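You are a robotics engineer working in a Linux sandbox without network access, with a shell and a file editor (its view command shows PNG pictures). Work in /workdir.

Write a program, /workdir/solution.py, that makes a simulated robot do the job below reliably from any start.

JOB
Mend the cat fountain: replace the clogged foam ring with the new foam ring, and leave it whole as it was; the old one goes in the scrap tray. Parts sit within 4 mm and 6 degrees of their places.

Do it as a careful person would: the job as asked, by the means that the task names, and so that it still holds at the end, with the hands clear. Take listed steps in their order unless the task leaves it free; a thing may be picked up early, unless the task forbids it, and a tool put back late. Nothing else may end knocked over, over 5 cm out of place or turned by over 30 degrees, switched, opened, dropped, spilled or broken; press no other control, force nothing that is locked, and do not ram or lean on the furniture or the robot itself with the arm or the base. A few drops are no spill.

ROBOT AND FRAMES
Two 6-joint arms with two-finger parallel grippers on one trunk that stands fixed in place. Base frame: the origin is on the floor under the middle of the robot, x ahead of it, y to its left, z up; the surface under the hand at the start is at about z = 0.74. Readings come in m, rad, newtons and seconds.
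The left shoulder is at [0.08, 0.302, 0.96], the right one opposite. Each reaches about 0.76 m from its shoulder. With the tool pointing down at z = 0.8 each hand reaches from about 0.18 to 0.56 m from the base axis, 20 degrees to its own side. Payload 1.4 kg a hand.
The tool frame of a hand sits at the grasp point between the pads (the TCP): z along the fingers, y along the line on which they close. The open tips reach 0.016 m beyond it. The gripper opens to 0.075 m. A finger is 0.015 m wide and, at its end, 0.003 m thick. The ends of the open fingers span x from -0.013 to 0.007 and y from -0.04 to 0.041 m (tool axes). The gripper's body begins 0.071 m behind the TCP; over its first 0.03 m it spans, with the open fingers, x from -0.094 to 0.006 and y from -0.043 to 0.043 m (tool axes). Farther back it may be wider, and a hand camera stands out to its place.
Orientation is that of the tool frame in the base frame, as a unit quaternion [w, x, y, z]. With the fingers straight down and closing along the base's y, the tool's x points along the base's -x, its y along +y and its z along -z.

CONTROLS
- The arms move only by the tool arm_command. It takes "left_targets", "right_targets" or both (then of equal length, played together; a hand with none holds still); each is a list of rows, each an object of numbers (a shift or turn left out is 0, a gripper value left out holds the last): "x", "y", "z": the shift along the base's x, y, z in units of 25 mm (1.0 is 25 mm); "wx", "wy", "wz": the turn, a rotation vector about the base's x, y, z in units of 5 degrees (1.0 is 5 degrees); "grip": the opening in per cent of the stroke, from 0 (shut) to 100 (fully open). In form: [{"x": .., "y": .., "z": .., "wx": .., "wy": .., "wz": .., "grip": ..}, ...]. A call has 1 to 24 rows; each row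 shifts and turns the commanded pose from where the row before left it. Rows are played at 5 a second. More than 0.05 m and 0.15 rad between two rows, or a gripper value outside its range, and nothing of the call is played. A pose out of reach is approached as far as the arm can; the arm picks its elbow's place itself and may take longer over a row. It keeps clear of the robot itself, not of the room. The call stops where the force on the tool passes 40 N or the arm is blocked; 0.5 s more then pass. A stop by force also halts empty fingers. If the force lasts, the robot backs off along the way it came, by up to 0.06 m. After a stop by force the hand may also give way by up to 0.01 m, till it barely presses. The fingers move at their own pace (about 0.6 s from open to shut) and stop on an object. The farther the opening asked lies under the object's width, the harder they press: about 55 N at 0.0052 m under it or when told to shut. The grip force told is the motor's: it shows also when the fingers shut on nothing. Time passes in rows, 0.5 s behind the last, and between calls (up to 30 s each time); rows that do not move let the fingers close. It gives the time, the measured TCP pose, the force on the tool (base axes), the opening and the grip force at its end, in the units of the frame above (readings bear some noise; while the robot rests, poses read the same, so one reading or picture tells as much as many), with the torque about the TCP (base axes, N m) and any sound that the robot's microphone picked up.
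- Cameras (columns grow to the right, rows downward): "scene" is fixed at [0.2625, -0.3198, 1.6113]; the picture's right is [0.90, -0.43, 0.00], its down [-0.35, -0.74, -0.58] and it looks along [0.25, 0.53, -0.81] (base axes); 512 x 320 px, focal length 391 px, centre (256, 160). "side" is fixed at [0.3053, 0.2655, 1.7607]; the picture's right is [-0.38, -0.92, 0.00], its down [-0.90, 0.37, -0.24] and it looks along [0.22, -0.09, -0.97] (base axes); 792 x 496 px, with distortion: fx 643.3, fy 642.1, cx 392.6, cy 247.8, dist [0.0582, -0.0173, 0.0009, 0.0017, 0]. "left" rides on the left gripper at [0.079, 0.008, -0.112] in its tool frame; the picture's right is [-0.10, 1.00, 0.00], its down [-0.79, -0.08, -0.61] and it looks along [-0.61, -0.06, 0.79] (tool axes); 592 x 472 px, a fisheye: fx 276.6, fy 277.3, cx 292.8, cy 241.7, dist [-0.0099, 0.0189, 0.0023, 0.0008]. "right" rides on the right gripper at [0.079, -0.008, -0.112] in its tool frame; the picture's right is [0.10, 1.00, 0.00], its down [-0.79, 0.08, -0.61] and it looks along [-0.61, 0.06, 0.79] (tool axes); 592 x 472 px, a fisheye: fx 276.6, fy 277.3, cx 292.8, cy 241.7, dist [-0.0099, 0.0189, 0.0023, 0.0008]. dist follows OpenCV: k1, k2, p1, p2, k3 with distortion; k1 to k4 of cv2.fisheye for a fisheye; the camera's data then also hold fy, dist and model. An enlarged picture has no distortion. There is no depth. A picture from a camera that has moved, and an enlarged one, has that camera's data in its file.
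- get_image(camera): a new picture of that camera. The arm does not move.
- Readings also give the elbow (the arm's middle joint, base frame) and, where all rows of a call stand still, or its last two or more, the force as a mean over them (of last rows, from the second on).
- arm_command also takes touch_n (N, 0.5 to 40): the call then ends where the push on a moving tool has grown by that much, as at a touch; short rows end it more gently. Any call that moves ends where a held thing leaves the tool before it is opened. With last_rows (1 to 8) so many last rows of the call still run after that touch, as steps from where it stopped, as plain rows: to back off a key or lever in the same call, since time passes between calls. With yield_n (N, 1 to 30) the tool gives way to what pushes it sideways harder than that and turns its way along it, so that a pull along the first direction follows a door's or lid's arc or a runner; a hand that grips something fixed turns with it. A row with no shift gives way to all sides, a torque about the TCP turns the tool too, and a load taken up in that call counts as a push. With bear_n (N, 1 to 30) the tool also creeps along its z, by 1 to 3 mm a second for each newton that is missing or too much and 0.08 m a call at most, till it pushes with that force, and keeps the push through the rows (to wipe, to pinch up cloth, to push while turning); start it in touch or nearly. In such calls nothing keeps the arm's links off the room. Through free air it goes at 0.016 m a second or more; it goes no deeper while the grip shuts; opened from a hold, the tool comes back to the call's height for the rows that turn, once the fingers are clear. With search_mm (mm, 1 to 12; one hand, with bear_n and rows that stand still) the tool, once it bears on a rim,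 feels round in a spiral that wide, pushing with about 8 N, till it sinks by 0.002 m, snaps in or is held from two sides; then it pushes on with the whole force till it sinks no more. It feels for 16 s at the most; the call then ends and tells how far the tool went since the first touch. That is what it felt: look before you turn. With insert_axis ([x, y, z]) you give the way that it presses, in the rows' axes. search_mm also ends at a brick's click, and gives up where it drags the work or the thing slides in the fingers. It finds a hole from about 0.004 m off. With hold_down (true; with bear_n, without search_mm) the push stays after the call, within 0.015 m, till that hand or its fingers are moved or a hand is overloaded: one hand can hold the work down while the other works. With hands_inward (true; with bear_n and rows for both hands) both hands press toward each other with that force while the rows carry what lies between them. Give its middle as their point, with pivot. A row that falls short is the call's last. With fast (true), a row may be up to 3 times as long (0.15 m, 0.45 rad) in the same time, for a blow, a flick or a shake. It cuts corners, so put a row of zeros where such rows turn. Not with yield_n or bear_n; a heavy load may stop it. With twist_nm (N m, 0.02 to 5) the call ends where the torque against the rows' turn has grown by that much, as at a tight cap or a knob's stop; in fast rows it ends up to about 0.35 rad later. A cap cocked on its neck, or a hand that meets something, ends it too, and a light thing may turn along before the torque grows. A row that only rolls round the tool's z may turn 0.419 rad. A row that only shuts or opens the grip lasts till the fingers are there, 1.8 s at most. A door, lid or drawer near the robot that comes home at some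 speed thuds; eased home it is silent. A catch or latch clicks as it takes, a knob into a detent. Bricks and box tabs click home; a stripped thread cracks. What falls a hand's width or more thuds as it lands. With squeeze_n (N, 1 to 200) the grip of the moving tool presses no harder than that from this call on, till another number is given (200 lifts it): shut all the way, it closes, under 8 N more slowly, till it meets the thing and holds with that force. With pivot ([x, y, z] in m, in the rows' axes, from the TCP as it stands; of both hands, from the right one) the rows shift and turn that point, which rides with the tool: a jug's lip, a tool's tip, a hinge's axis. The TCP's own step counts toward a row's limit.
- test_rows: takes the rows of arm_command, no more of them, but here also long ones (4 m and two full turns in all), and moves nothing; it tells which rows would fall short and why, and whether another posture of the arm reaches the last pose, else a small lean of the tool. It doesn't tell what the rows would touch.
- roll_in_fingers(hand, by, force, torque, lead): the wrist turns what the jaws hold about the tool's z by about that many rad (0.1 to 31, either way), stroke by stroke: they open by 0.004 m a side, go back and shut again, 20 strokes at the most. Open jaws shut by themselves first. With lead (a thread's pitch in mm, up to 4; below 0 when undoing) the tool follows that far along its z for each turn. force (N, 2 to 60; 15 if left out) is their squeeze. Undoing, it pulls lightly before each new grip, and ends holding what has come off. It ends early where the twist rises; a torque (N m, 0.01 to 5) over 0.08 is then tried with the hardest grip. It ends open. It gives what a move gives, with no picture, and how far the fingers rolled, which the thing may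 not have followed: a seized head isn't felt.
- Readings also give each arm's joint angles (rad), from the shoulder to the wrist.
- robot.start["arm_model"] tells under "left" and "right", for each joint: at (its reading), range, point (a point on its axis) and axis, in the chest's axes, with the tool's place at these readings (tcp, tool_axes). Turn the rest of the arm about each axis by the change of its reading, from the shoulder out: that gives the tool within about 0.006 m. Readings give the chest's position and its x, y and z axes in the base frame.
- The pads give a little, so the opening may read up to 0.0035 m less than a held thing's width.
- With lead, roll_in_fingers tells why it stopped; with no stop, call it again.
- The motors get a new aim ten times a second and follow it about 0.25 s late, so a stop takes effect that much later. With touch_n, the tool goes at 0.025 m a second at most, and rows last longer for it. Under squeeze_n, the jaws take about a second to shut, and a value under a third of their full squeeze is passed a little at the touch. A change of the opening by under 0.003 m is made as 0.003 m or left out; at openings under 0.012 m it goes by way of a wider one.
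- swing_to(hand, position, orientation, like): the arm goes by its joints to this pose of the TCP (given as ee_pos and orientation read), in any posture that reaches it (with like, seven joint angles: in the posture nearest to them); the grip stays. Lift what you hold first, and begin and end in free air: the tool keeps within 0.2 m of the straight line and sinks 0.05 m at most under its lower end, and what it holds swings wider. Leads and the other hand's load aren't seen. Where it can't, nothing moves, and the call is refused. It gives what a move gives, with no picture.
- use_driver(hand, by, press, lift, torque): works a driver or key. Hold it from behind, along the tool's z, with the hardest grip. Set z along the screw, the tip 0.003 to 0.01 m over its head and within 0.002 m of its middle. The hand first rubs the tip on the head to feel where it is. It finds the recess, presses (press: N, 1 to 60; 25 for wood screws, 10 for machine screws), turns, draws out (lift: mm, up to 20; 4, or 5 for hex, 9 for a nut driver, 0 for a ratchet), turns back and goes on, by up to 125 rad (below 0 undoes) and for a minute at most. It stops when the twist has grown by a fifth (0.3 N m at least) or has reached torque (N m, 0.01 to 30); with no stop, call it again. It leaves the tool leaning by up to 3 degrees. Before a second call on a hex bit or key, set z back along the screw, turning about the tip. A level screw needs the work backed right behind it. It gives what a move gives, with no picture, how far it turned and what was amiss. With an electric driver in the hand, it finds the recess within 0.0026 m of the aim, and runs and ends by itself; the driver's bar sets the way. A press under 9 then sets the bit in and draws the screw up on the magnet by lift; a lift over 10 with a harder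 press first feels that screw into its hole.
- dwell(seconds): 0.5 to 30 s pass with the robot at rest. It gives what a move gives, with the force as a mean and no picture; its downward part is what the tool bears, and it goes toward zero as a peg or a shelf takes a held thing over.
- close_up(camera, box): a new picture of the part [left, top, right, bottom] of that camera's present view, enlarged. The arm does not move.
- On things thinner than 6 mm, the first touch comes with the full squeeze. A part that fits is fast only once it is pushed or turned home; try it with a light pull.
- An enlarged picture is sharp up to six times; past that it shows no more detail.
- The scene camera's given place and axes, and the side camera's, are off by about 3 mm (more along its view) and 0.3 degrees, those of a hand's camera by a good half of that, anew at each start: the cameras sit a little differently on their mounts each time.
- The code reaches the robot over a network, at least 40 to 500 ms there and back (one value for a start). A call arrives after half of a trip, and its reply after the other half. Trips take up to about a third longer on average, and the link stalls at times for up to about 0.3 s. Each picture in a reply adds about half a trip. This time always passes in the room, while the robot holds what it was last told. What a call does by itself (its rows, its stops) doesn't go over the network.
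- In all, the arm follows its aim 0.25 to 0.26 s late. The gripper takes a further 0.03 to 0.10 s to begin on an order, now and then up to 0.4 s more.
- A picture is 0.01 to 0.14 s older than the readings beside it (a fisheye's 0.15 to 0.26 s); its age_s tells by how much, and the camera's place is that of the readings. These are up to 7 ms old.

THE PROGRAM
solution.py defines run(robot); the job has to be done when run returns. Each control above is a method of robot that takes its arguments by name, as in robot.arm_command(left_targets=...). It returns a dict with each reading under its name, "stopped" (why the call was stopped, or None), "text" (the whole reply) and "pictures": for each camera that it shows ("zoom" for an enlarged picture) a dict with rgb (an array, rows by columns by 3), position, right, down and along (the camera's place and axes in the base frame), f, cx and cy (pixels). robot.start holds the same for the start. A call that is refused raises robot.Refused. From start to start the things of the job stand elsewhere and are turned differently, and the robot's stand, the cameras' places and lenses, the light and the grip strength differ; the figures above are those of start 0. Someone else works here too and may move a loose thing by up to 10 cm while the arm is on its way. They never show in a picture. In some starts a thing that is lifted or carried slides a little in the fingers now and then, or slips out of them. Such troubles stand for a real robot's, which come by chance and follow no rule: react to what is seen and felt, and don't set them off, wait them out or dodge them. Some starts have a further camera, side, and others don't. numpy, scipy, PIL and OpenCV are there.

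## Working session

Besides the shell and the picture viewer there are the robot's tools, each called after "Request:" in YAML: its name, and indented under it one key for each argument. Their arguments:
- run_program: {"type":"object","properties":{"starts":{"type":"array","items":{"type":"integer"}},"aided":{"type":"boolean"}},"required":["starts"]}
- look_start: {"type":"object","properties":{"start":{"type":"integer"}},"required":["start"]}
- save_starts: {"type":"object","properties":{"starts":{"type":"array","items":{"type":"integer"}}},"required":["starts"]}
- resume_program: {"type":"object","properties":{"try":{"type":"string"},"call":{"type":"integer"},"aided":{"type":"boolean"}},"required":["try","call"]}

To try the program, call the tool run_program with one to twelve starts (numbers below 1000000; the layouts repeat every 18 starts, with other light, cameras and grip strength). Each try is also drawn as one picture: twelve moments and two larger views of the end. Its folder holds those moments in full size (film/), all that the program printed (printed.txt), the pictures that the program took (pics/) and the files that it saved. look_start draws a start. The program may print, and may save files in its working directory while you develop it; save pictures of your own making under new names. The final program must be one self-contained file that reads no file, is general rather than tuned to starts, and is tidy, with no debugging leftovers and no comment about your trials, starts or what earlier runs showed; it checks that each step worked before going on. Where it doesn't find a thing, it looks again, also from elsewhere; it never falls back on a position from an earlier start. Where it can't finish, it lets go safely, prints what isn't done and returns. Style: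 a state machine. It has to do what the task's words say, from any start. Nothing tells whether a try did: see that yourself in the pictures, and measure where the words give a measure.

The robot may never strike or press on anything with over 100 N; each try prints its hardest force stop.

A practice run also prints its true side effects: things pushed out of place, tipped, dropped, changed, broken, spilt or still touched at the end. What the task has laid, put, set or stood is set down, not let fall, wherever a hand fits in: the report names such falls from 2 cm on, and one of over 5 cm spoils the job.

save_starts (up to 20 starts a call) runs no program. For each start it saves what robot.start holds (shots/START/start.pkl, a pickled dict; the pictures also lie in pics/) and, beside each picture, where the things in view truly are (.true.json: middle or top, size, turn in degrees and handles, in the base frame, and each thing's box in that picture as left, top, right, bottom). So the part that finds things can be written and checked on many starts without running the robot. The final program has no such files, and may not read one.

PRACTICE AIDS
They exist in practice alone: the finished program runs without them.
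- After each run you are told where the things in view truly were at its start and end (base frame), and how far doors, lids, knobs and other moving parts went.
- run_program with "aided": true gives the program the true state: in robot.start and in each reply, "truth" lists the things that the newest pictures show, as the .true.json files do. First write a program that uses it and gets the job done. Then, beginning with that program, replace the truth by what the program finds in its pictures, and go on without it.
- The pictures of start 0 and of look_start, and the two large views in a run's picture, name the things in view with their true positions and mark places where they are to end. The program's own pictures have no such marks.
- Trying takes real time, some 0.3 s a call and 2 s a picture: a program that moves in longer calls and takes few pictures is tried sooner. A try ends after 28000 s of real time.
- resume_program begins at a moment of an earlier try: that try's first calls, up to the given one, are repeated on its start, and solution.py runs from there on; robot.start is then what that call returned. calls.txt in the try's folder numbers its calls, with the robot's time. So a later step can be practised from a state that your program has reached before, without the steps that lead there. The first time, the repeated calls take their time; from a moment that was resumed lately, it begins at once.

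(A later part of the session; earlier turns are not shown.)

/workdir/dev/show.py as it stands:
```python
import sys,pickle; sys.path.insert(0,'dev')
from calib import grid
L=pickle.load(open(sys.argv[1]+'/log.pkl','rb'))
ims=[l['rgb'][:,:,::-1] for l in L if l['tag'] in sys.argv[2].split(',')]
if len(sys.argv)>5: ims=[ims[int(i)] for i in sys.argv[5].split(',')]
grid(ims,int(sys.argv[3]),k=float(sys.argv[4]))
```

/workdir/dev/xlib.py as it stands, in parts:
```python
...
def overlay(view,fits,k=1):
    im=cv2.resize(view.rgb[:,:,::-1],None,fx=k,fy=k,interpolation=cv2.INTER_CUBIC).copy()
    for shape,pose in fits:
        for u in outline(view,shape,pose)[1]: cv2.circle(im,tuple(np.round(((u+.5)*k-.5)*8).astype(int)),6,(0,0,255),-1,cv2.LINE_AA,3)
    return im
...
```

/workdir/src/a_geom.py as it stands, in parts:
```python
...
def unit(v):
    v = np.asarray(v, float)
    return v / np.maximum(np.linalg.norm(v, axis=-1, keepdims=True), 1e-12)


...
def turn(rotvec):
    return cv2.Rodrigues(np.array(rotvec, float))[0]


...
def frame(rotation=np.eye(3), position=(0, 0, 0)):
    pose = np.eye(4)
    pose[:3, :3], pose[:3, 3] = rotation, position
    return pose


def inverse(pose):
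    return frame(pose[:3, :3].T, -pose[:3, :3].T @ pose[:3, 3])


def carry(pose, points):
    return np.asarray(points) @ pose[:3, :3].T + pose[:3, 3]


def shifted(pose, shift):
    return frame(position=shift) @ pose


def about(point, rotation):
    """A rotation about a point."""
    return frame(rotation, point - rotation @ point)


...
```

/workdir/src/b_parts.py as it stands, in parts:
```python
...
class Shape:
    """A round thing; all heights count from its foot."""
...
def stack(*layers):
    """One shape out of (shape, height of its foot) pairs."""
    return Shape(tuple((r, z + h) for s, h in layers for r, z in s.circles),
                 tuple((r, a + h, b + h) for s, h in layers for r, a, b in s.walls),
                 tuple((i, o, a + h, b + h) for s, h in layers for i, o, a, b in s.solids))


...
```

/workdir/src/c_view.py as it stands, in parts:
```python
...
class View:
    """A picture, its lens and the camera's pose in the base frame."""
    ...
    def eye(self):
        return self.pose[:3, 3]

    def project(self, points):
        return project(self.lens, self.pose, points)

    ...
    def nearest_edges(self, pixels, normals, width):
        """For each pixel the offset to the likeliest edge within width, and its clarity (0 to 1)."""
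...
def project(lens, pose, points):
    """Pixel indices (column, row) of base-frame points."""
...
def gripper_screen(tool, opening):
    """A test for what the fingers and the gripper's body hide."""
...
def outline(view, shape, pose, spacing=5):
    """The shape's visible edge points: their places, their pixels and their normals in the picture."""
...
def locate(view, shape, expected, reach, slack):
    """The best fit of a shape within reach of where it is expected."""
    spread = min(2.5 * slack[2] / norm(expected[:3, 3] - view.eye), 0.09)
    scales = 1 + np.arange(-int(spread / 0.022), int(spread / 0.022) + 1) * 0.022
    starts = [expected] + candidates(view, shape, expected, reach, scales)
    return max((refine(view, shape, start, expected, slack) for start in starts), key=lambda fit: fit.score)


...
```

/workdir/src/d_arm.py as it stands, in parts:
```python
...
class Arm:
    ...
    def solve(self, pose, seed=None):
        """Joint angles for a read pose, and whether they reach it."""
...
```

```bash
cd /workdir && cat dev/calib.py dev/fit0.py dev/geo.py dev/e3.py && python3 dev/show.py runs/009_start4 filter 3 0.8; tail -5 runs/009_start4/printed.txt
```

```text
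import sys,pickle,time; sys.path.insert(0,'dev')
from fit0 import *
from scipy.optimize import least_squares
def bundle(build,par,free,views,poses,widths=(4,3,2,2),masks=None):
    """build(par)->model ; joint LS over poses and free parameters"""
    for Wd in widths:
        N=len(views); K=len(free); H=np.zeros((K+5*N,)*2); g=np.zeros(K+5*N); M=build(par); qs=[]
        rowsJ=[];rowsd=[];rowsq=[]
        for i,v in enumerate(views):
            o,a=poses[i]; W,uv,n,I,P=points(v,M,o,a,px=3,mask=masks[i] if masks else None); d,q=match(v,uv,n,Wd); B=basis(a)
            J=np.zeros((len(W),K+5*N))
            J[:,K+5*i:K+5*i+5]=np.stack([((v.project(o+W+1e-5*m)-uv)*n).sum(1)/1e-5 for m in (*np.eye(3),np.cross(B[:,0],W),np.cross(B[:,1],W))],1)
            rad=unit(P*[1,1,0])@B.T
            for k,name in enumerate(free):
                p2=dict(par); p2[name]+=1e-5; M2=build(p2); D=np.zeros_like(W)
                for j,(c,c2) in enumerate(zip(M['circles'],M2['circles'])): D[I==j]=(c2[0]-c[0])*rad[I==j]+(c2[1]-c[1])*a
                for j,(c,c2) in enumerate(zip(M.get('walls',[]),M2.get('walls',[]))): D[I==100+j]=(c2[0]-c[0])*rad[I==100+j]
                J[:,k]=((v.project(o+W+D)-uv)*n).sum(1)/1e-5
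            rowsJ.append(J);rowsd.append(d);rowsq.append(q); qs.append((I,q,d))
        J,d,q=np.vstack(rowsJ),np.concatenate(rowsd),np.concatenate(rowsq); x=np.zeros(J.shape[1])
        for c in (Wd/2,Wd/3,Wd/4):
            w=q**2/(1+((d-J@x)/c)**2)**2
            x=np.linalg.solve(J.T@(w[:,None]*J)+np.diag([.003**-2]*K+([.02**-2]*3+[.1**-2]*2)*N),J.T@(w*d))
        for k,name in enumerate(free): par[name]+=x[k]
        for i in range(N):
            o,a=poses[i]; y=x[K+5*i:K+5*i+5]; poses[i]=(o+y[:3],Rot.from_rotvec(basis(a)[:,:2]@y[3:]).apply(a))
    print({k:round(float(par[k]),4) for k in par})
    I,q,d=(np.concatenate(t) for t in zip(*qs))
    print(' '.join('%d:q%.2f/%.2f'%(j,np.mean(q[I==j]*(abs(d[I==j])<1.2)),np.median(d[I==j])) for j in np.unique(I)))
def grid(ims,n=3,out='pics/a.png',k=1):
    h=max(i.shape[0] for i in ims); w=max(i.shape[1] for i in ims)
    ims=[cv2.copyMakeBorder(i,0,h-i.shape[0],0,w-i.shape[1],0) for i in ims]
    while len(ims)%n: ims.append(0*ims[0])
    im=np.vstack([np.hstack(ims[i:i+n]) for i in range(0,len(ims),n)])
    cv2.imwrite(out,cv2.resize(im,None,fx=k,fy=k,interpolation=cv2.INTER_AREA))
import numpy as np, cv2
from scipy.spatial.transform import Rotation as Rot
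def unit(v): v=np.asarray(v,float); return v/np.linalg.norm(v,axis=-1,keepdims=True)
def basis(a):
    u=unit(np.cross(a,[1,0,0] if abs(a[0])<.8 else [0,1,0])); return np.array([u,np.cross(a,u),a]).T
class View:
    def __init__(s,pic):
        s.pic=pic; s.rgb=pic['rgb']; s.pos=np.array(pic['position'],float)
        u,_,vt=np.linalg.svd(np.array([pic['right'],pic['down'],pic['along']],float).T); s.R=u@vt
        lab=cv2.cvtColor(s.rgb.astype(np.float32)/255,cv2.COLOR_RGB2Lab)
        lab=cv2.GaussianBlur(lab,(0,0),1.0)
        s.lab=lab
        s.gx=cv2.Sobel(lab,cv2.CV_32F,1,0,scale=1/8); s.gy=cv2.Sobel(lab,cv2.CV_32F,0,1,scale=1/8)
        s.h,s.w=lab.shape[:2]
    def project(s,P):
        c=s.pic; P=(np.atleast_2d(P)-s.pos)@s.R
        if c.get('model')=='fisheye':
            r=np.hypot(P[:,0],P[:,1]); th=np.arctan2(r,P[:,2]); k=c['dist']; t2=th*th
            d=th*(1+t2*(k[0]+t2*(k[1]+t2*(k[2]+t2*k[3]))))/np.maximum(r,1e-12)
            x,y=P[:,0]*d,P[:,1]*d
        else:
            z=np.maximum(P[:,2],1e-3); x,y=P[:,0]/z,P[:,1]/z
            if c.get('model')=='radial':
                k1,k2,p1,p2,k3=c['dist']; r2=x*x+y*y; g=1+r2*(k1+r2*(k2+r2*k3))
                x,y=x*g+2*p1*x*y+p2*(r2+2*x*x), y*g+p1*(r2+2*y*y)+2*p2*x*y
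        return np.c_[c['cx']+c['f']*x,c['cy']+c.get('fy',c['f'])*y]
    def sample(s,img,uv):
        uv=uv.astype(np.float32); return cv2.remap(img,uv[...,0],uv[...,1],cv2.INTER_LINEAR,borderMode=cv2.BORDER_CONSTANT)
def hidden(P,eye,solids,eps=3e-4):
    d=eye-P; out=np.zeros(len(P),bool); dz=np.where(abs(d[:,2])<1e-9,1e-9,d[:,2])
    for ri,ro,z0,z1 in solids:
        ta,tb=(z0+eps-P[:,2])/dz,(z1-eps-P[:,2])/dz
        t0,t1=np.maximum(np.minimum(ta,tb),0),np.minimum(np.maximum(ta,tb),1)
        tm=np.clip(-(P[:,:2]*d[:,:2]).sum(1)/((d[:,:2]**2).sum(1)+1e-12),t0,t1)
        rad=lambda t: np.linalg.norm(P[:,:2]+t[:,None]*d[:,:2],axis=1)
        out|=(t1>t0)&(rad(tm)<ro-eps)&(np.maximum(rad(t0),rad(t1))>ri+eps)
    return out
def outline(model,eye,step):
    P,T,I=[],[],[]
    for i,(r,z) in enumerate(model['circles']):
        n=max(16,int(2*np.pi*r/step)); a=np.arange(n)*2*np.pi/n
        P.append(np.c_[r*np.cos(a),r*np.sin(a),np.full(n,z)]); T.append(np.c_[-np.sin(a),np.cos(a),0*a]); I+=[i]*n
    d=np.hypot(*eye[:2]); b=np.arctan2(eye[1],eye[0])
    for i,(r,z0,z1) in enumerate(model.get('walls',[])):
        if d>r*1.05:
            n=max(2,int((z1-z0)/step)); z=z0+(z1-z0)*(np.arange(n)+.5)/n
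            for a in (b+np.arccos(r/d),b-np.arccos(r/d)):
                P.append(np.c_[np.full(n,r*np.cos(a)),np.full(n,r*np.sin(a)),z]); T.append(np.tile([0,0,1.],(n,1))); I+=[100+i]*n
    P,T,I=np.vstack(P),np.vstack(T),np.array(I); ok=~hidden(P,eye,model['solids'])
    return P[ok],T[ok],I[ok]
def points(v,model,o,a,px=5,mask=None):
    B=basis(a); eye=(v.pos-o)@B
    P,T,I=outline(model,eye,px*np.linalg.norm(eye)/v.pic['f'])
    W=P@B.T; uv=v.project(o+W); t=unit(v.project(o+W+1e-4*T@B.T)-uv)
    ok=(uv[:,0]>3)&(uv[:,1]>3)&(uv[:,0]<v.w-4)&(uv[:,1]<v.h-4)
    if mask is not None: ok&=~mask(o+W)
    return W[ok],uv[ok],np.c_[-t[:,1],t[:,0]][ok],I[ok],P[ok]
def strength(v,uv,n,offs):
    t=np.c_[n[:,1],-n[:,0]]; g=0; h=0
    for k in (-2,0,2):
        q=uv[:,None]+offs[None,:,None]*n[:,None]+k*t[:,None]
        gx,gy=v.sample(v.gx,q),v.sample(v.gy,q)
        g=g+gx*n[:,0,None,None]+gy*n[:,1,None,None]; h=h+gx*t[:,0,None,None]+gy*t[:,1,None,None]
    return np.maximum(np.linalg.norm(g,axis=2)-np.linalg.norm(h,axis=2),0)/3
def match(v,uv,n,W):
    offs=np.arange(-W-1,W+1.01,.5); S=strength(v,uv,n,offs)
    peak=(S[:,1:-1]>S[:,:-2])&(S[:,1:-1]>=S[:,2:]); q=S[:,1:-1]/(S[:,1:-1]+1.0)
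    sc=peak*q*np.exp(-.5*(offs[1:-1]/(.7*W))**2); j=sc.argmax(1); i=np.arange(len(j))
    l,m,r=S[i,j],S[i,j+1],S[i,j+2]
    return offs[j+1]+.25*(l-r)/np.minimum(l-2*m+r,-1e-6).clip(None,-1e-6)*peak[i,j], q[i,j]*peak[i,j]
def refine(v,model,o,a,widths=(8,5,3,2,2),sa=.1,sp=.03,mask=None,a0=None,o0=None):
    a0=a if a0 is None else a0; o0=o if o0 is None else o0
    for Wd in widths:
        W,uv,n,I,P=points(v,model,o,a,mask=mask)
        if len(W)<10: return o,a,0
        d,q=match(v,uv,n,Wd); B=basis(a)
        J=np.stack([((v.project(o+W+1e-5*m)-uv)*n).sum(1)/1e-5 for m in (*np.eye(3),np.cross(B[:,0],W),np.cross(B[:,1],W))],1)
        Pm=np.diag([sp**-2]*3+[sa**-2]*2); x0=np.r_[o0-o,np.cross(a,a0)@B[:,:2]]; x=np.zeros(5)
        for c in (Wd/2,Wd/3,Wd/4,Wd/4):
            w=q**2/(1+((d-J@x)/c)**2)**2/2
            x=np.linalg.solve(J.T@(w[:,None]*J)+Pm,J.T@(w*d)+Pm@x0)
        o=o+x[:3]; a=Rot.from_rotvec(B[:,:2]@x[3:]).apply(a)
    e=d-J@x
    return o,a,float(np.mean(q*np.exp(-.5*(e/1.)**2)))
def coarse(v,model,o,a,reach,mask=None,scales=(.94,.97,1,1.03,1.06),top=4):
    k=2; out=[]
    if not hasattr(v,'maps'):
        v.maps=[]
        for b in np.arange(12)*np.pi/12:
            g=np.linalg.norm(v.gx*np.float32(np.cos(b))+v.gy*np.float32(np.sin(b)),axis=2)-1.5*np.linalg.norm(-v.gx*np.float32(np.sin(b))+v.gy*np.float32(np.cos(b)),axis=2)
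            g=np.maximum(g,0); g=g/(g+1.0)
            v.maps.append(cv2.dilate(g,np.ones((3,3)))[::k,::k])
    R=int(reach/k); maps=[np.pad(m,R+1) for m in v.maps]
    for sc in scales:
        oo=v.pos+(o-v.pos)*sc
        W,uv,n,I,P=points(v,model,oo,a,mask=mask); acc=np.zeros((2*R+1,2*R+1),np.float32)
        if len(W)<10: continue
        for (x,y),b in zip(np.round(uv/k).astype(int)+1,np.round(np.arctan2(n[:,1],n[:,0])/np.pi*12).astype(int)%12):
            acc+=maps[b][y:y+2*R+1,x:x+2*R+1]
        acc/=len(W); mx=cv2.dilate(acc,np.ones((5,5)))
        for y,x in sorted(zip(*np.nonzero(acc==mx)),key=lambda t:-acc[t])[:2]:
            c=oo+W.mean(0); u0=v.project(c)[0]; ray=c-v.pos
            J=np.stack([(v.project(c+1e-5*np.cross(e,ray))[0]-u0)/1e-5 for e in np.eye(3)],1)
            Q=Rot.from_rotvec(np.linalg.pinv(J,1e-3)@(np.array([x-R,y-R])*k))
            out.append((acc[y,x],v.pos+Q.apply(oo-v.pos),Q.apply(a)))
    return sorted(out,key=lambda t:-t[0])[:top]
def locate(v,model,o,a,reach,mask=None,**k):
    res=[refine(v,model,oo,aa,mask=mask,**k) for _,oo,aa in coarse(v,model,np.array(o,float),np.array(a,float),reach,mask)]
    return max(res,key=lambda t:t[2])
def overlay(v,fits,k=1):
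    im=cv2.resize(v.rgb[:,:,::-1],None,fx=k,fy=k,interpolation=cv2.INTER_CUBIC).copy()
    for model,o,a,*m in fits:
        for u in points(v,model,o,a,px=4,mask=m[0] if m else None)[1]: cv2.circle(im,tuple(np.round(((u+.5)*k-.5)*8).astype(int)),6,(0,0,255),-1,cv2.LINE_AA,3)
    return im
import numpy as np, cv2, json, pickle, glob
from scipy.spatial.transform import Rotation as Rot
def camR(c): 
    R=np.array([c['right'],c['down'],c['along']],float).T
    u,_,vt=np.linalg.svd(R); return u@vt
def proj_c(c,P):
    P=np.atleast_2d(P)
    f=c['f']; fy=c.get('fy',f); m=c.get('model')
    if m=='fisheye':
        r=np.hypot(P[:,0],P[:,1]); th=np.arctan2(r,P[:,2]); k=c['dist']; t2=th*th
        d=th*(1+t2*(k[0]+t2*(k[1]+t2*(k[2]+t2*k[3]))))/np.maximum(r,1e-12)
        x,y=P[:,0]*d,P[:,1]*d
    else:
        x,y=P[:,0]/P[:,2],P[:,1]/P[:,2]
        if m=='radial':
            k1,k2,p1,p2,k3=c['dist']; r2=x*x+y*y; g=1+r2*(k1+r2*(k2+r2*k3))
            x,y=x*g+2*p1*x*y+p2*(r2+2*x*x), y*g+p1*(r2+2*y*y)+2*p2*x*y
    return np.c_[c['cx']+f*x,c['cy']+fy*y]
def proj(c,P): return proj_c(c,(np.atleast_2d(P)-np.array(c['position']))@camR(c))
def truth(s):
    T={}
    for f in glob.glob(f'shots/{s}/pics/*.true.json'):
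        for t in json.load(open(f))['things']: T[t['name']]=t
    return T
def start(s): return pickle.load(open(f'shots/{s}/start.pkl','rb'))
def circ(c,r,z,n=90):
    a=np.linspace(0,2*np.pi,n); return np.c_[c[0]+r*np.cos(a),c[1]+r*np.sin(a),np.full(n,z)]
def draw(im,uv,col,k=1):
    cv2.polylines(im,[np.round(((uv+.5)*k-.5)*16).astype(np.int32)],False,col,1,cv2.LINE_AA,4)
K=np.array([80,80,80,10,10,10.])
def run(robot):
    x=X(robot); L=x.L; Rr=x.R; cal=x.cal
    cmd={a.side:a.read_pose for a in (L,Rr)}; DATA=[]
    call=x.link.call
    def logged(name,**k):
        r=call(name,**k)
        if name=='arm_command':
            for a in (L,Rr):
                for row in k.get(a.side+'_targets',[]):
                    c=cmd[a.side]; cmd[a.side]=frame(turn(np.radians([5*row.get(n,0) for n in('wx','wy','wz')]))@c[:3,:3],c[:3,3]+[.025*row.get(n,0) for n in 'xyz'])
                if a.side+'_targets' in k:
                    q,ok=a.solve(cmd[a.side]); T,ax,pt=a.chain(a.joints)
                    tau=np.cross(ax,T[:3,3]-pt)@a.reading('ft_force')+ax@a.reading('moment')
                    DATA.append((a.side,q-a.joints,tau,ok,r['stopped']))
            pickle.dump(DATA,open('data.pkl','wb'))
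        return r
    x.link.call=logged
    def load(a,q0,F0,F1,n=1):
        T,ax,pt=a.chain(q0); J=np.cross(ax,T[:3,3]-pt); rows=[]
        P=[a.chain(q0+J@(F0+(F1-F0)*i/n)/K)[0] for i in range(n+1)]
        return a.play([(b[:3,3]-c[:3,3],rotvec(b[:3,:3]@c[:3,:3].T)) for c,b in zip(P[:-1],P[1:])])
    F=np.array(tr(robot,robot.start,'cat fountain bowl')['centre'])
    cal.set_place('f',F,.005)
    WHOLE=stack((BOWL,0),(TOP,.062),(DAISY,.082))
    h=bearing(F-L.shoulder); R=attitude(h,np.radians(15)); fw=np.array([np.cos(h),np.sin(h),0])
    x.look('f',WHOLE,.04,(.03,.03,.012,.08),wide=True)
    hr=bearing(F-Rr.shoulder); fr=np.array([np.cos(hr),np.sin(hr),0])
    RR=attitude(hr,np.radians(45))@turn([0,0,np.pi/2]); print('right x axis',RR[:,0])
    Rr.move(frame(RR,cal.place('f')-.14*fr+.17*UP)); Rr.grip(0)
    x.look('f',WHOLE,.04,(.03,.03,.012,.08),arm=Rr,wide=True)
    Rr.settle(frame(RR,cal.place('f')-.07*fr+.12*UP),.002); x.look('f',WHOLE,arm=Rr)
    tip=cal.place('f')-.045*fr+.065*UP; tcp=tip-.016*RR[:,2]
    Rr.settle(frame(RR,tcp+.015*UP),.002); x.look('f',WHOLE,arm=Rr)
    Rr.move(frame(RR,tcp)); x.show('right on',Rr); q0=Rr.joints
    for i in range(6):
        s=load(Rr,q0,-3*i*UP,-3*(i+1)*UP,3); x.show('press %d'%(3*i+3),Rr)
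        if s: break
    for back,up in ((.03,.17),(0,.14)):
        L.settle(frame(R,cal.place('f')-back*fw+up*UP),.002); P=x.look('f',WHOLE)
    F=P[:3,3]
    print(L.settle(frame(R,F+.112*UP)))
    L.grip(0,squeeze_n=40); x.show('shut'); x.show('right',Rr)
    x.truth('daisy','bowl','top'); q0=L.joints; z0=L.pose[2,3]
    x.link.call('close_up',camera='scene',box=[int(v) for v in np.r_[project(robot.start['pictures']['scene'],View(robot.start['pictures']['scene']).pose,F+.13*UP)[0]-45,project(robot.start['pictures']['scene'],View(robot.start['pictures']['scene']).pose,F+.13*UP)[0]+45]])
    for i in range(18):
        s=load(L,q0,1.5*i*UP,1.5*(i+1)*UP,2); x.show('pull %.1f'%(1.5*i+1.5))
        if s or L.pose[2,3]>z0+.015: break
    x.show('right',Rr)
    x.truth('daisy','bowl','top')
    x.snap('daisy held',L.pose[:3,3]-.02*UP,.07)
down 90.6 [0.4818 0.5019 0.7636] [-0.4, -1.1, 3.0] 0.0329 44.9 None []
down 91.5 [0.4823 0.5022 0.7626] [-3.6, -2.8, 5.7] 0.0329 44.4 None []
down 92.4 [0.4823 0.5024 0.7624] [-2.0, -2.3, 6.8] 0.0329 44.4 None []
   truth [('cat fountain bowl', [0.544, 0.243, 0.789], -103.0, 0), ('carbon filter', [0.544, 0.243, 0.787], -103.0, 0), ('fountain top', [0.482, 0.5, 0.75], -72.0, 0), ('daisy spout', [0.588, 0.388, 0.756], -92.0, 0)]
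[{'name': 'carbon filter', 'centre': [0.544, 0.243, 0.787], 'size': [0.116, 0.116, 0.023], 'yaw': -103.0, 'tilt': 0, 'foot_top_z': [0.776, 0.799]}]
```

View /workdir/pics/a.png

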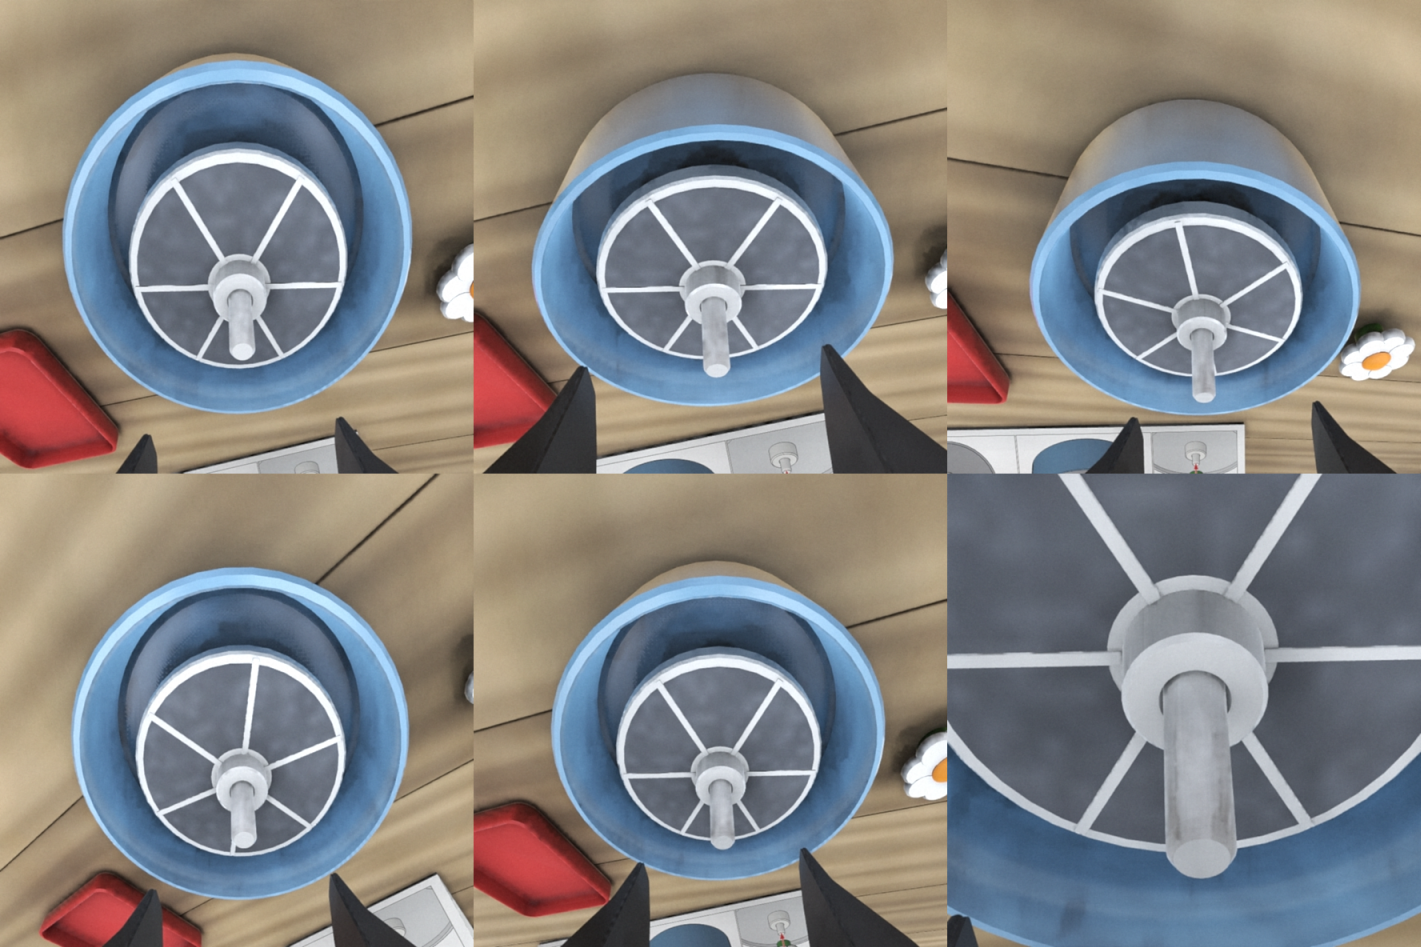

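```bash
cd /workdir && python3 dev/show.py runs/009_start4 "daisy held,daisy parked,hub,top held,top parked" 4 0.65; cat runs/009_start4/printed.txt | cut -c1-220
```

```text
fingers 0.86 [0.0005 0.0011 0.    ]
fingers 0.88 [-0.0022  0.002  -0.002 ]
open 0.020 20.6 [0.5072 0.2464 0.8253] [-1.5, 0.1, 1.5] 0.02 0.0 None []
open 0.026 21.5 [0.507  0.2465 0.8247] [-1.7, -0.1, 1.0] 0.026 0.0 None []
open 0.030 22.4 [0.507  0.2466 0.8239] [-3.0, 0.1, 1.8] 0.0283 0.1 None []
open 0.034 23.3 [0.5083 0.2463 0.8273] [-2.1, -0.1, 0.5] 0.0343 0.0 None ['heard: pop']
shut 40.0 [0.5464 0.244  0.8522] [2.3, -0.6, -0.2] 0.055 15.8 None []
up 42.3 [0.5451 0.2444 0.8908] [-0.8, -0.7, -1.8] 0.055 15.8 None []
   truth [('cat fountain bowl', [0.544, 0.243, 0.789], -103.0, 0), ('fountain top', [0.544, 0.243, 0.812], -103.0, 0), ('daisy spout', [0.544, 0.243, 0.88], -109.0, 0)]
down 49.5 [0.585  0.3896 0.7801] [-6.0, -1.1, 0.0] 0.055 15.9 None []
down 50.5 [0.5851 0.3901 0.7768] [-1.8, -0.9, 0.7] 0.055 15.3 None []
down 51.4 [0.5855 0.3903 0.7725] [-2.5, -0.8, 0.6] 0.055 15.2 None []
down 52.3 [0.588  0.3912 0.7715] [-1.4, -0.1, 0.3] 0.055 15.0 None []
down 53.2 [0.5884 0.3912 0.7678] [-0.1, -0.9, 1.4] 0.055 16.3 None []
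open 54.3 [0.5875 0.3908 0.7648] [1.6, 0.8, 0.7] 0.0749 0.0 None []
   truth [('cat fountain bowl', [0.544, 0.243, 0.789], -103.0, 0), ('fountain top', [0.544, 0.243, 0.812], -103.0, 0), ('daisy spout', [0.588, 0.388, 0.756], -92.0, 0)]
0.003862501556691731
at hub 70.8 [0.5439 0.2417 0.8215] [-2.9, 1.0, -0.1] 0.0749 0.1 None []
shut 72.9 [0.546  0.2404 0.8247] [-1.7, 0.2, 0.3] 0.033 44.6 None []
up 74.2 [0.546  0.2403 0.8252] [-0.9, 1.1, -1.8] 0.033 44.7 None []
up 75.1 [0.5459 0.2404 0.8253] [0.4, 0.8, -2.6] 0.033 44.8 None []
up 76.0 [0.5458 0.2405 0.8273] [0.2, 0.3, -3.5] 0.033 44.3 None []
up 76.9 [0.5457 0.2408 0.8303] [-1.0, 0.3, -3.5] 0.033 44.8 None []
up 77.8 [0.5457 0.2408 0.8318] [1.7, 1.0, -3.2] 0.033 44.2 None []
up 78.7 [0.546  0.2407 0.8358] [0.9, 1.0, -2.9] 0.033 44.5 None []
up 80.6 [0.5412 0.2417 0.8787] [0.7, 1.0, -3.0] 0.033 44.4 None []
   truth [('cat fountain bowl', [0.544, 0.243, 0.789], -103.0, 0), ('fountain top', [0.538, 0.242, 0.865], -103.0, 2), ('daisy spout', [0.588, 0.388, 0.756], -92.0, 0)]
down 87.9 [0.4808 0.5001 0.7706] [-0.2, -0.1, -0.5] 0.033 44.0 None []
down 88.8 [0.4803 0.5006 0.766 ] [2.6, 0.6, -0.4] 0.0329 45.0 None []
down 89.7 [0.4806 0.5007 0.7648] [-1.2, -1.2, 2.2] 0.0329 45.0 None []
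down 90.6 [0.4818 0.5019 0.7636] [-0.4, -1.1, 3.0] 0.0329 44.9 None []
down 91.5 [0.4823 0.5022 0.7626] [-3.6, -2.8, 5.7] 0.0329 44.4 None []
down 92.4 [0.4823 0.5024 0.7624] [-2.0, -2.3, 6.8] 0.0329 44.4 None []
   truth [('cat fountain bowl', [0.544, 0.243, 0.789], -103.0, 0), ('carbon filter', [0.544, 0.243, 0.787], -103.0, 0), ('fountain top', [0.482, 0.5, 0.75], -72.0, 0), ('daisy spout', [0.588, 0.388, 0.756], -92.0, 0)]
[{'name': 'carbon filter', 'centre': [0.544, 0.243, 0.787], 'size': [0.116, 0.116, 0.023], 'yaw': -103.0, 'tilt': 0, 'foot_top_z': [0.776, 0.799]}]
```

View /workdir/pics/a.png

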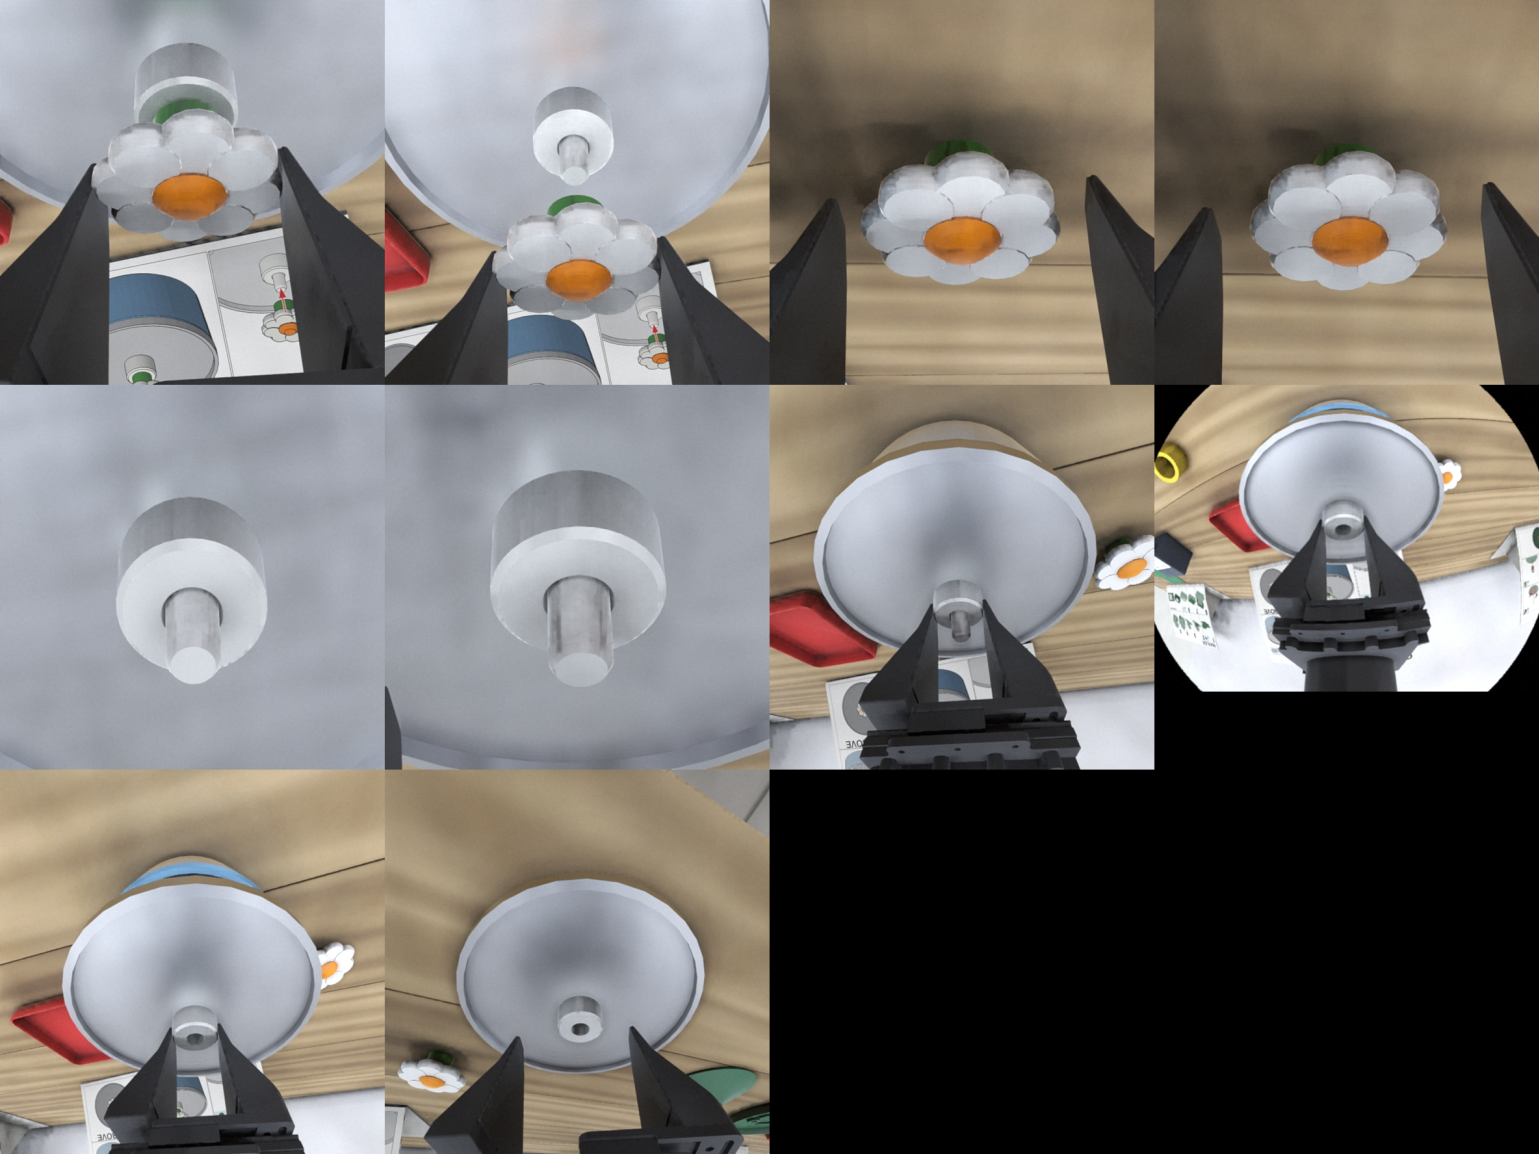

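```bash
cd /workdir && cat > dev/cal2.py <<'EOF'
import sys,pickle,glob
exec(''.join(open(f).read() for f in sorted(glob.glob('src/[a-d]_*.py'))))
exec(open('dev/xlib.py').read())
def grid(ims,n=3,out='pics/a.png',k=1):
    h=max(i.shape[0] for i in ims); w=max(i.shape[1] for i in ims)
    ims=[cv2.copyMakeBorder(i,0,h-i.shape[0],0,w-i.shape[1],0) for i in ims]
    while len(ims)%n: ims.append(0*ims[0])
    im=np.vstack([np.hstack(ims[i:i+n]) for i in range(0,len(ims),n)])
    cv2.imwrite(out,cv2.resize(im,None,fx=k,fy=k,interpolation=cv2.INTER_AREA))
def mkview(l):
    v=View(dict(l['lens'],rgb=l['rgb'])); v.pose=l['cam'].copy()
    if l.get('tool') is not None: v.screens.append(gripper_screen(l['tool'],l['opening']))
    v.log=l; return v
def load(run,*tags): return [mkview(l) for l in pickle.load(open(glob.glob(f'runs/{run:03d}_*')[0]+'/log.pkl' if isinstance(run,int) else run+'/log.pkl','rb')) if l['tag'] in tags]
def pieces(v,shape,pose,spacing=3):
    out=[]
    for j,c in enumerate(shape.circles): out.append((j,outline(v,Shape((c,),(),shape.solids),pose,spacing)))
    for j,w in enumerate(shape.walls):
        try: out.append((100+j,outline(v,Shape((),(w,),shape.solids),pose,spacing)))
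        except ValueError: pass
    out=[(j,o) for j,o in out if len(o[0])]
    return np.concatenate([[j]*len(o[0]) for j,o in out]),*[np.vstack([o[k] for j,o in out]) for k in range(3)]
def bundle(build,par,free,views,poses,widths=(4,3,2,2)):
    for Wd in widths:
        N=len(views); K=len(free); M=build(par); rows=[]
        for i,v in enumerate(views):
            P=poses[i]; I,W,uv,n=pieces(v,M,P); d,q=v.nearest_edges(uv,n,Wd); c=P[:3,3]
            J=np.zeros((len(W),K+5*N)); S=lambda D:((v.project(W+1e-5*D)-uv)*n).sum(1)/1e-5
            J[:,K+5*i:K+5*i+5]=np.stack([S(m) for m in (*np.eye(3),np.cross([1,0,0],W-c),np.cross([0,1,0],W-c))],1)
            rad=unit(carry(inverse(P),W)*[1,1,0])@P[:3,:3].T
            for k,name in enumerate(free):
                p2=dict(par); p2[name]+=1e-5; M2=build(p2); D=np.zeros_like(W)
                for j,(a,b) in enumerate(zip(M.circles,M2.circles)): D[I==j]=(b[0]-a[0])*rad[I==j]+(b[1]-a[1])*P[:3,2]
                for j,(a,b) in enumerate(zip(M.walls,M2.walls)): D[I==100+j]=(b[0]-a[0])*rad[I==100+j]
                J[:,k]=S(D/1e-5)
            rows.append((J,d,q,I))
        J=np.vstack([r[0] for r in rows]); d,q,I=(np.concatenate([r[k] for r in rows]) for k in (1,2,3)); x=np.zeros(J.shape[1])
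        for c in (Wd/2,Wd/3,Wd/4):
            w=q**2/(1+((d-J@x)/c)**2)**2
            x=np.linalg.solve(J.T@(w[:,None]*J)+np.diag([.003**-2]*K+([.02**-2]*3+[.1**-2]*2)*N),J.T@(w*d))
        for k,name in enumerate(free): par[name]+=x[k]
        for i in range(N):
            y=x[K+5*i:K+5*i+5]; poses[i]=shifted(about(poses[i][:3,3],turn([y[3],y[4],0]))@poses[i],y[:3])
    print({k:round(float(par[k]),4) for k in par})
    print(' '.join('%d:q%.2f/%.2f'%(j,np.mean(q[I==j]*(abs(d[I==j])<1.2)),np.median(d[I==j])) for j in np.unique(I)))
EOF
cat > dev/t7.py <<'EOF'
exec(open('dev/cal2.py').read())
V=load(9,'filter')
def build(p):
    return Shape(circles=((.078,.003),(p['ro'],p['zr']),(p['ri'],p['zr']),(p['fi'],p['fz']),(.058,p['ft']),(p['fr'],p['ft']),(.058,p['f0']),(p['hr'],p['hz']),(p['hr'],p['ft']),(p['hb'],p['ft']),(p['ho'],p['hz']),(p['tt'],.099)),
      walls=((p['tr'],.059,.098),(p['hr'],.045,.059)),
      solids=((0,.078,.003,.006),(p['ri'],p['ro'],.05,p['zr']),(.076,.08,.003,.05),(0,.058,p['f0'],p['ft']-.0005),(0,p['hr'],.04,p['hz']),(0,p['tr'],.04,.098)))
par=dict(ro=.085,zr=.062,ri=.08,fi=.074,fz=.006,ft=.046,fr=.054,f0=.036,hr=.013,hz=.059,hb=.016,ho=.007,tt=.005,tr=.006)
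poses=[locate(v,build(par),frame(position=[.544,.243,.74]),.01,np.array([.005,.005,.005,.02])).pose for v in V]
for _ in range(2): bundle(build,par,list(par),V,poses,(8,6,4,3,2,2))
for P in poses: print(P[:3,3],np.degrees(P[:2,2]))
grid([overlay(v,[(build(par),P)]) for v,P in zip(V,poses)],3,k=.9)
EOF
python3 dev/t7.py
```

```text
{'ro': 0.085, 'zr': 0.0599, 'ri': 0.0819, 'fi': 0.0737, 'fz': 0.0083, 'ft': 0.0438, 'fr': 0.0541, 'f0': 0.0354, 'hr': 0.014, 'hz': 0.0575, 'hb': 0.0168, 'ho': 0.0065, 'tt': 0.0047, 'tr': 0.006}
1:q0.90/-0.04 2:q0.44/0.07 3:q0.73/0.01 4:q0.77/-0.47 5:q0.65/0.03 6:q0.87/0.09 7:q0.74/0.01 8:q0.63/-0.54 9:q0.74/-0.16 10:q0.62/-0.12 11:q0.65/-0.01 100:q0.70/0.11 101:q0.57/-0.14
{'ro': 0.085, 'zr': 0.0599, 'ri': 0.0819, 'fi': 0.0737, 'fz': 0.0083, 'ft': 0.0438, 'fr': 0.0541, 'f0': 0.0354, 'hr': 0.014, 'hz': 0.0575, 'hb': 0.0168, 'ho': 0.0064, 'tt': 0.0047, 'tr': 0.006}
1:q0.90/-0.03 2:q0.42/-0.05 3:q0.73/0.01 4:q0.77/-0.45 5:q0.65/0.02 6:q0.87/0.09 7:q0.74/0.03 8:q0.63/-0.51 9:q0.74/-0.18 10:q0.62/-0.09 11:q0.65/-0.02 100:q0.70/0.12 101:q0.57/-0.11
[0.5476 0.2409 0.7385] [-0.367  0.318]
[0.5485 0.2426 0.7392] [-0.4893  0.3773]
[0.549  0.2418 0.7401] [-0.712   0.1242]
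[0.5467 0.243  0.7373] [-0.1187  0.471 ]
[0.5484 0.2434 0.7395] [-0.5145  0.3092]
[0.5492 0.2434 0.7415] [-2.2511  0.4301]
```

View /workdir/pics/a.png

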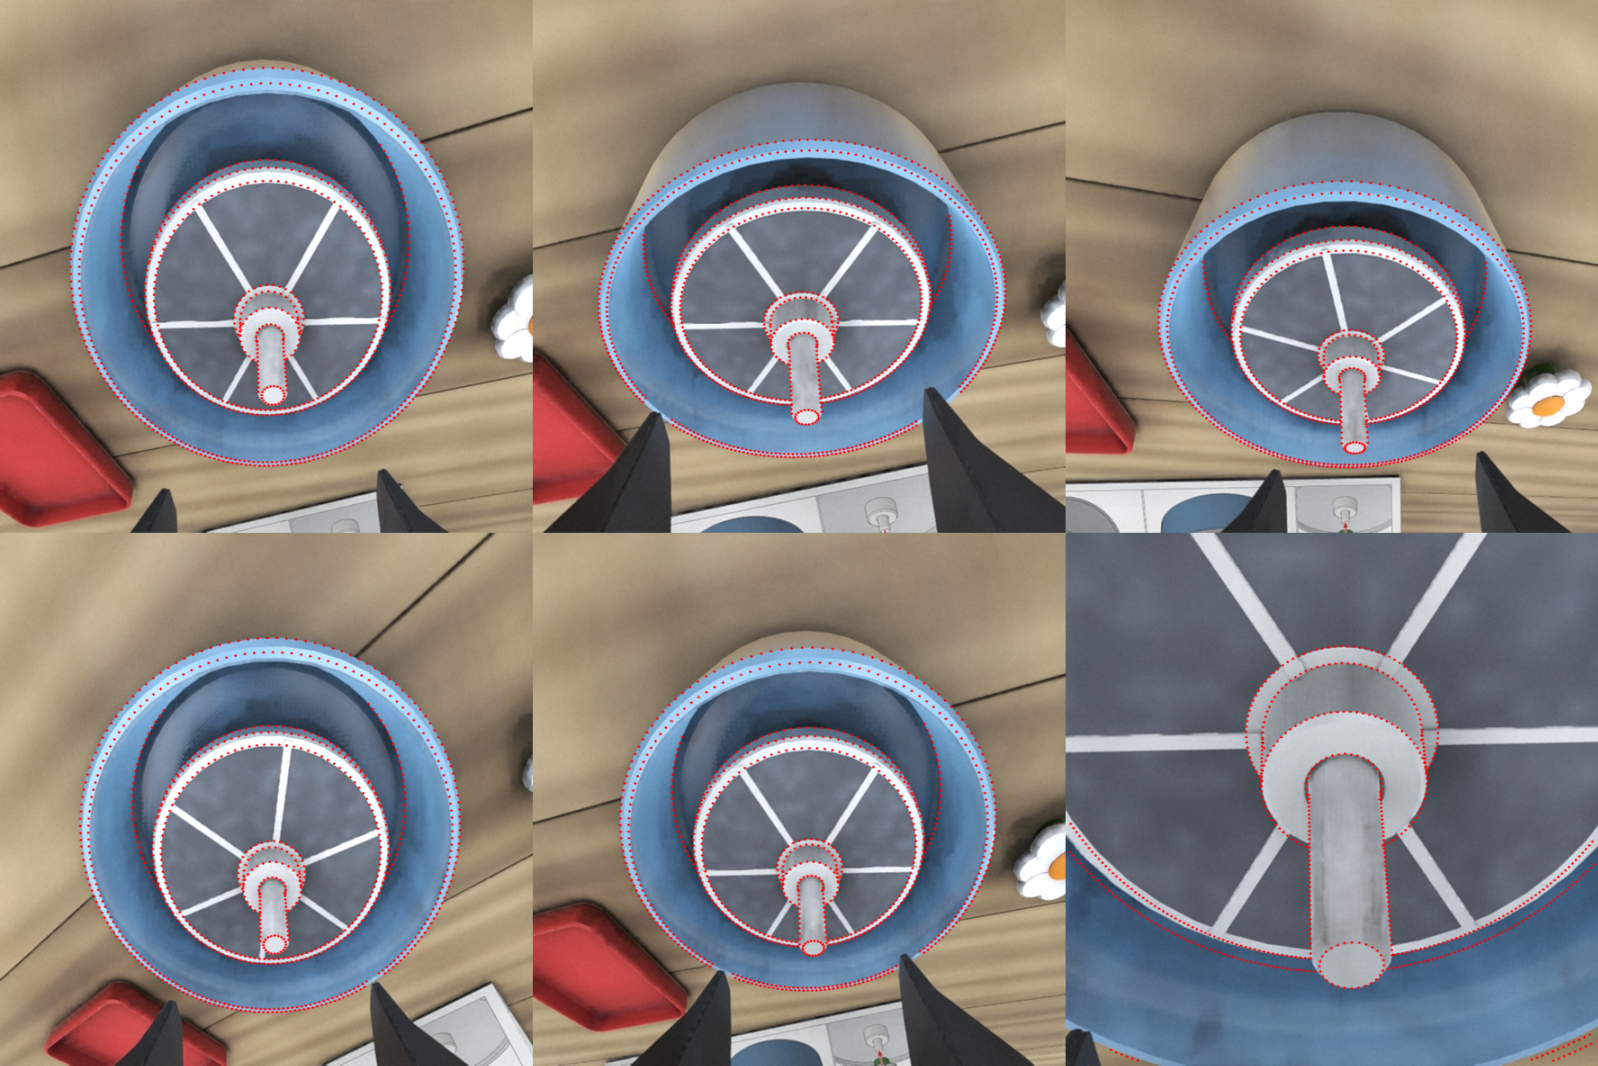

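```bash
cd /workdir && cat > dev/t7.py <<'EOF'
exec(open('dev/cal2.py').read())
V=load(9,'filter')
def build(p):
    return Shape(circles=((p['b0'],p['bz']),(.085,p['zr']),(p['ri'],p['zi']),(p['fi'],p['fz']),(.058,p['ft']),(p['fr'],p['ft2']),(.058,p['f0']),(p['hr'],p['hz']),(p['hr'],p['ft3']),(p['hb'],p['ft3']),(p['ho'],p['hz']),(p['tt'],.099),(p['rm'],.062)),
      walls=((p['tr'],.059,.098),(p['hr'],.045,.059)),
      solids=((0,.077,.003,.006),(.075,.078,.003,.03),(.077,.081,.03,.055),(p['ri'],.085,.055,p['zr']),(p['ri'],p['rm'],.055,.062),(0,.058,p['f0'],p['ft']-.0005),(0,p['hr'],.04,p['hz']),(0,p['tr'],.04,.098)))
par=dict(b0=.078,bz=.003,zr=.06,ri=.079,zi=.062,rm=.082,fi=.074,fz=.008,ft=.045,ft2=.045,ft3=.045,fr=.054,f0=.036,hr=.014,hz=.059,hb=.017,ho=.0065,tt=.005,tr=.006)
poses=[locate(v,build(par),frame(position=[.547,.243,.74]),.01,np.array([.005,.005,.005,.02])).pose for v in V]
for _ in range(2): bundle(build,par,list(par),V,poses,(6,4,3,2,2))
for P in poses: print(P[:3,3],np.degrees(P[:2,2]))
grid([overlay(v,[(build(par),P)],2) for v,P in zip(V[:2],poses)],2,k=.7)
EOF
python3 dev/t7.py
```

```text
{'b0': 0.0782, 'bz': 0.0032, 'zr': 0.0604, 'ri': 0.0808, 'zi': 0.062, 'rm': 0.0809, 'fi': 0.0734, 'fz': 0.0094, 'ft': 0.0439, 'ft2': 0.0452, 'ft3': 0.0452, 'fr': 0.0538, 'f0': 0.036, 'hr': 0.014, 'hz': 0.058, 'hb': 0.017, 'ho': 0.0063, 'tt': 0.0048, 'tr': 0.0061}
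0:q0.78/-0.01 1:q0.90/0.10 2:q0.66/0.39 3:q0.74/0.01 4:q0.89/-0.07 5:q0.89/-0.04 6:q0.87/0.02 7:q0.84/-0.04 8:q0.65/0.12 9:q0.77/-0.02 10:q0.70/-0.00 11:q0.70/-0.03 12:q0.71/-0.14 100:q0.70/0.17 101:q0.58/-0.23
{'b0': 0.0781, 'bz': 0.0034, 'zr': 0.0603, 'ri': 0.0809, 'zi': 0.062, 'rm': 0.0809, 'fi': 0.0734, 'fz': 0.0094, 'ft': 0.044, 'ft2': 0.0453, 'ft3': 0.0452, 'fr': 0.0538, 'f0': 0.036, 'hr': 0.014, 'hz': 0.058, 'hb': 0.017, 'ho': 0.0063, 'tt': 0.0048, 'tr': 0.0061}
0:q0.78/-0.00 1:q0.86/0.18 2:q0.72/-0.03 3:q0.74/0.01 4:q0.89/-0.06 5:q0.89/-0.04 6:q0.87/-0.01 7:q0.84/-0.03 8:q0.65/0.09 9:q0.77/-0.02 10:q0.69/-0.02 11:q0.70/-0.03 12:q0.72/-0.03 100:q0.70/0.15 101:q0.56/-0.23
[0.5472 0.241  0.7382] [0.0114 0.2105]
[0.5478 0.2427 0.7389] [0.0669 0.2938]
[0.5483 0.2417 0.7397] [-0.1001  0.2191]
[0.5463 0.2433 0.7371] [0.2176 0.198 ]
[0.548  0.2434 0.7391] [-0.1325  0.2022]
[0.5478 0.2435 0.7392] [0.0193 0.1124]
```

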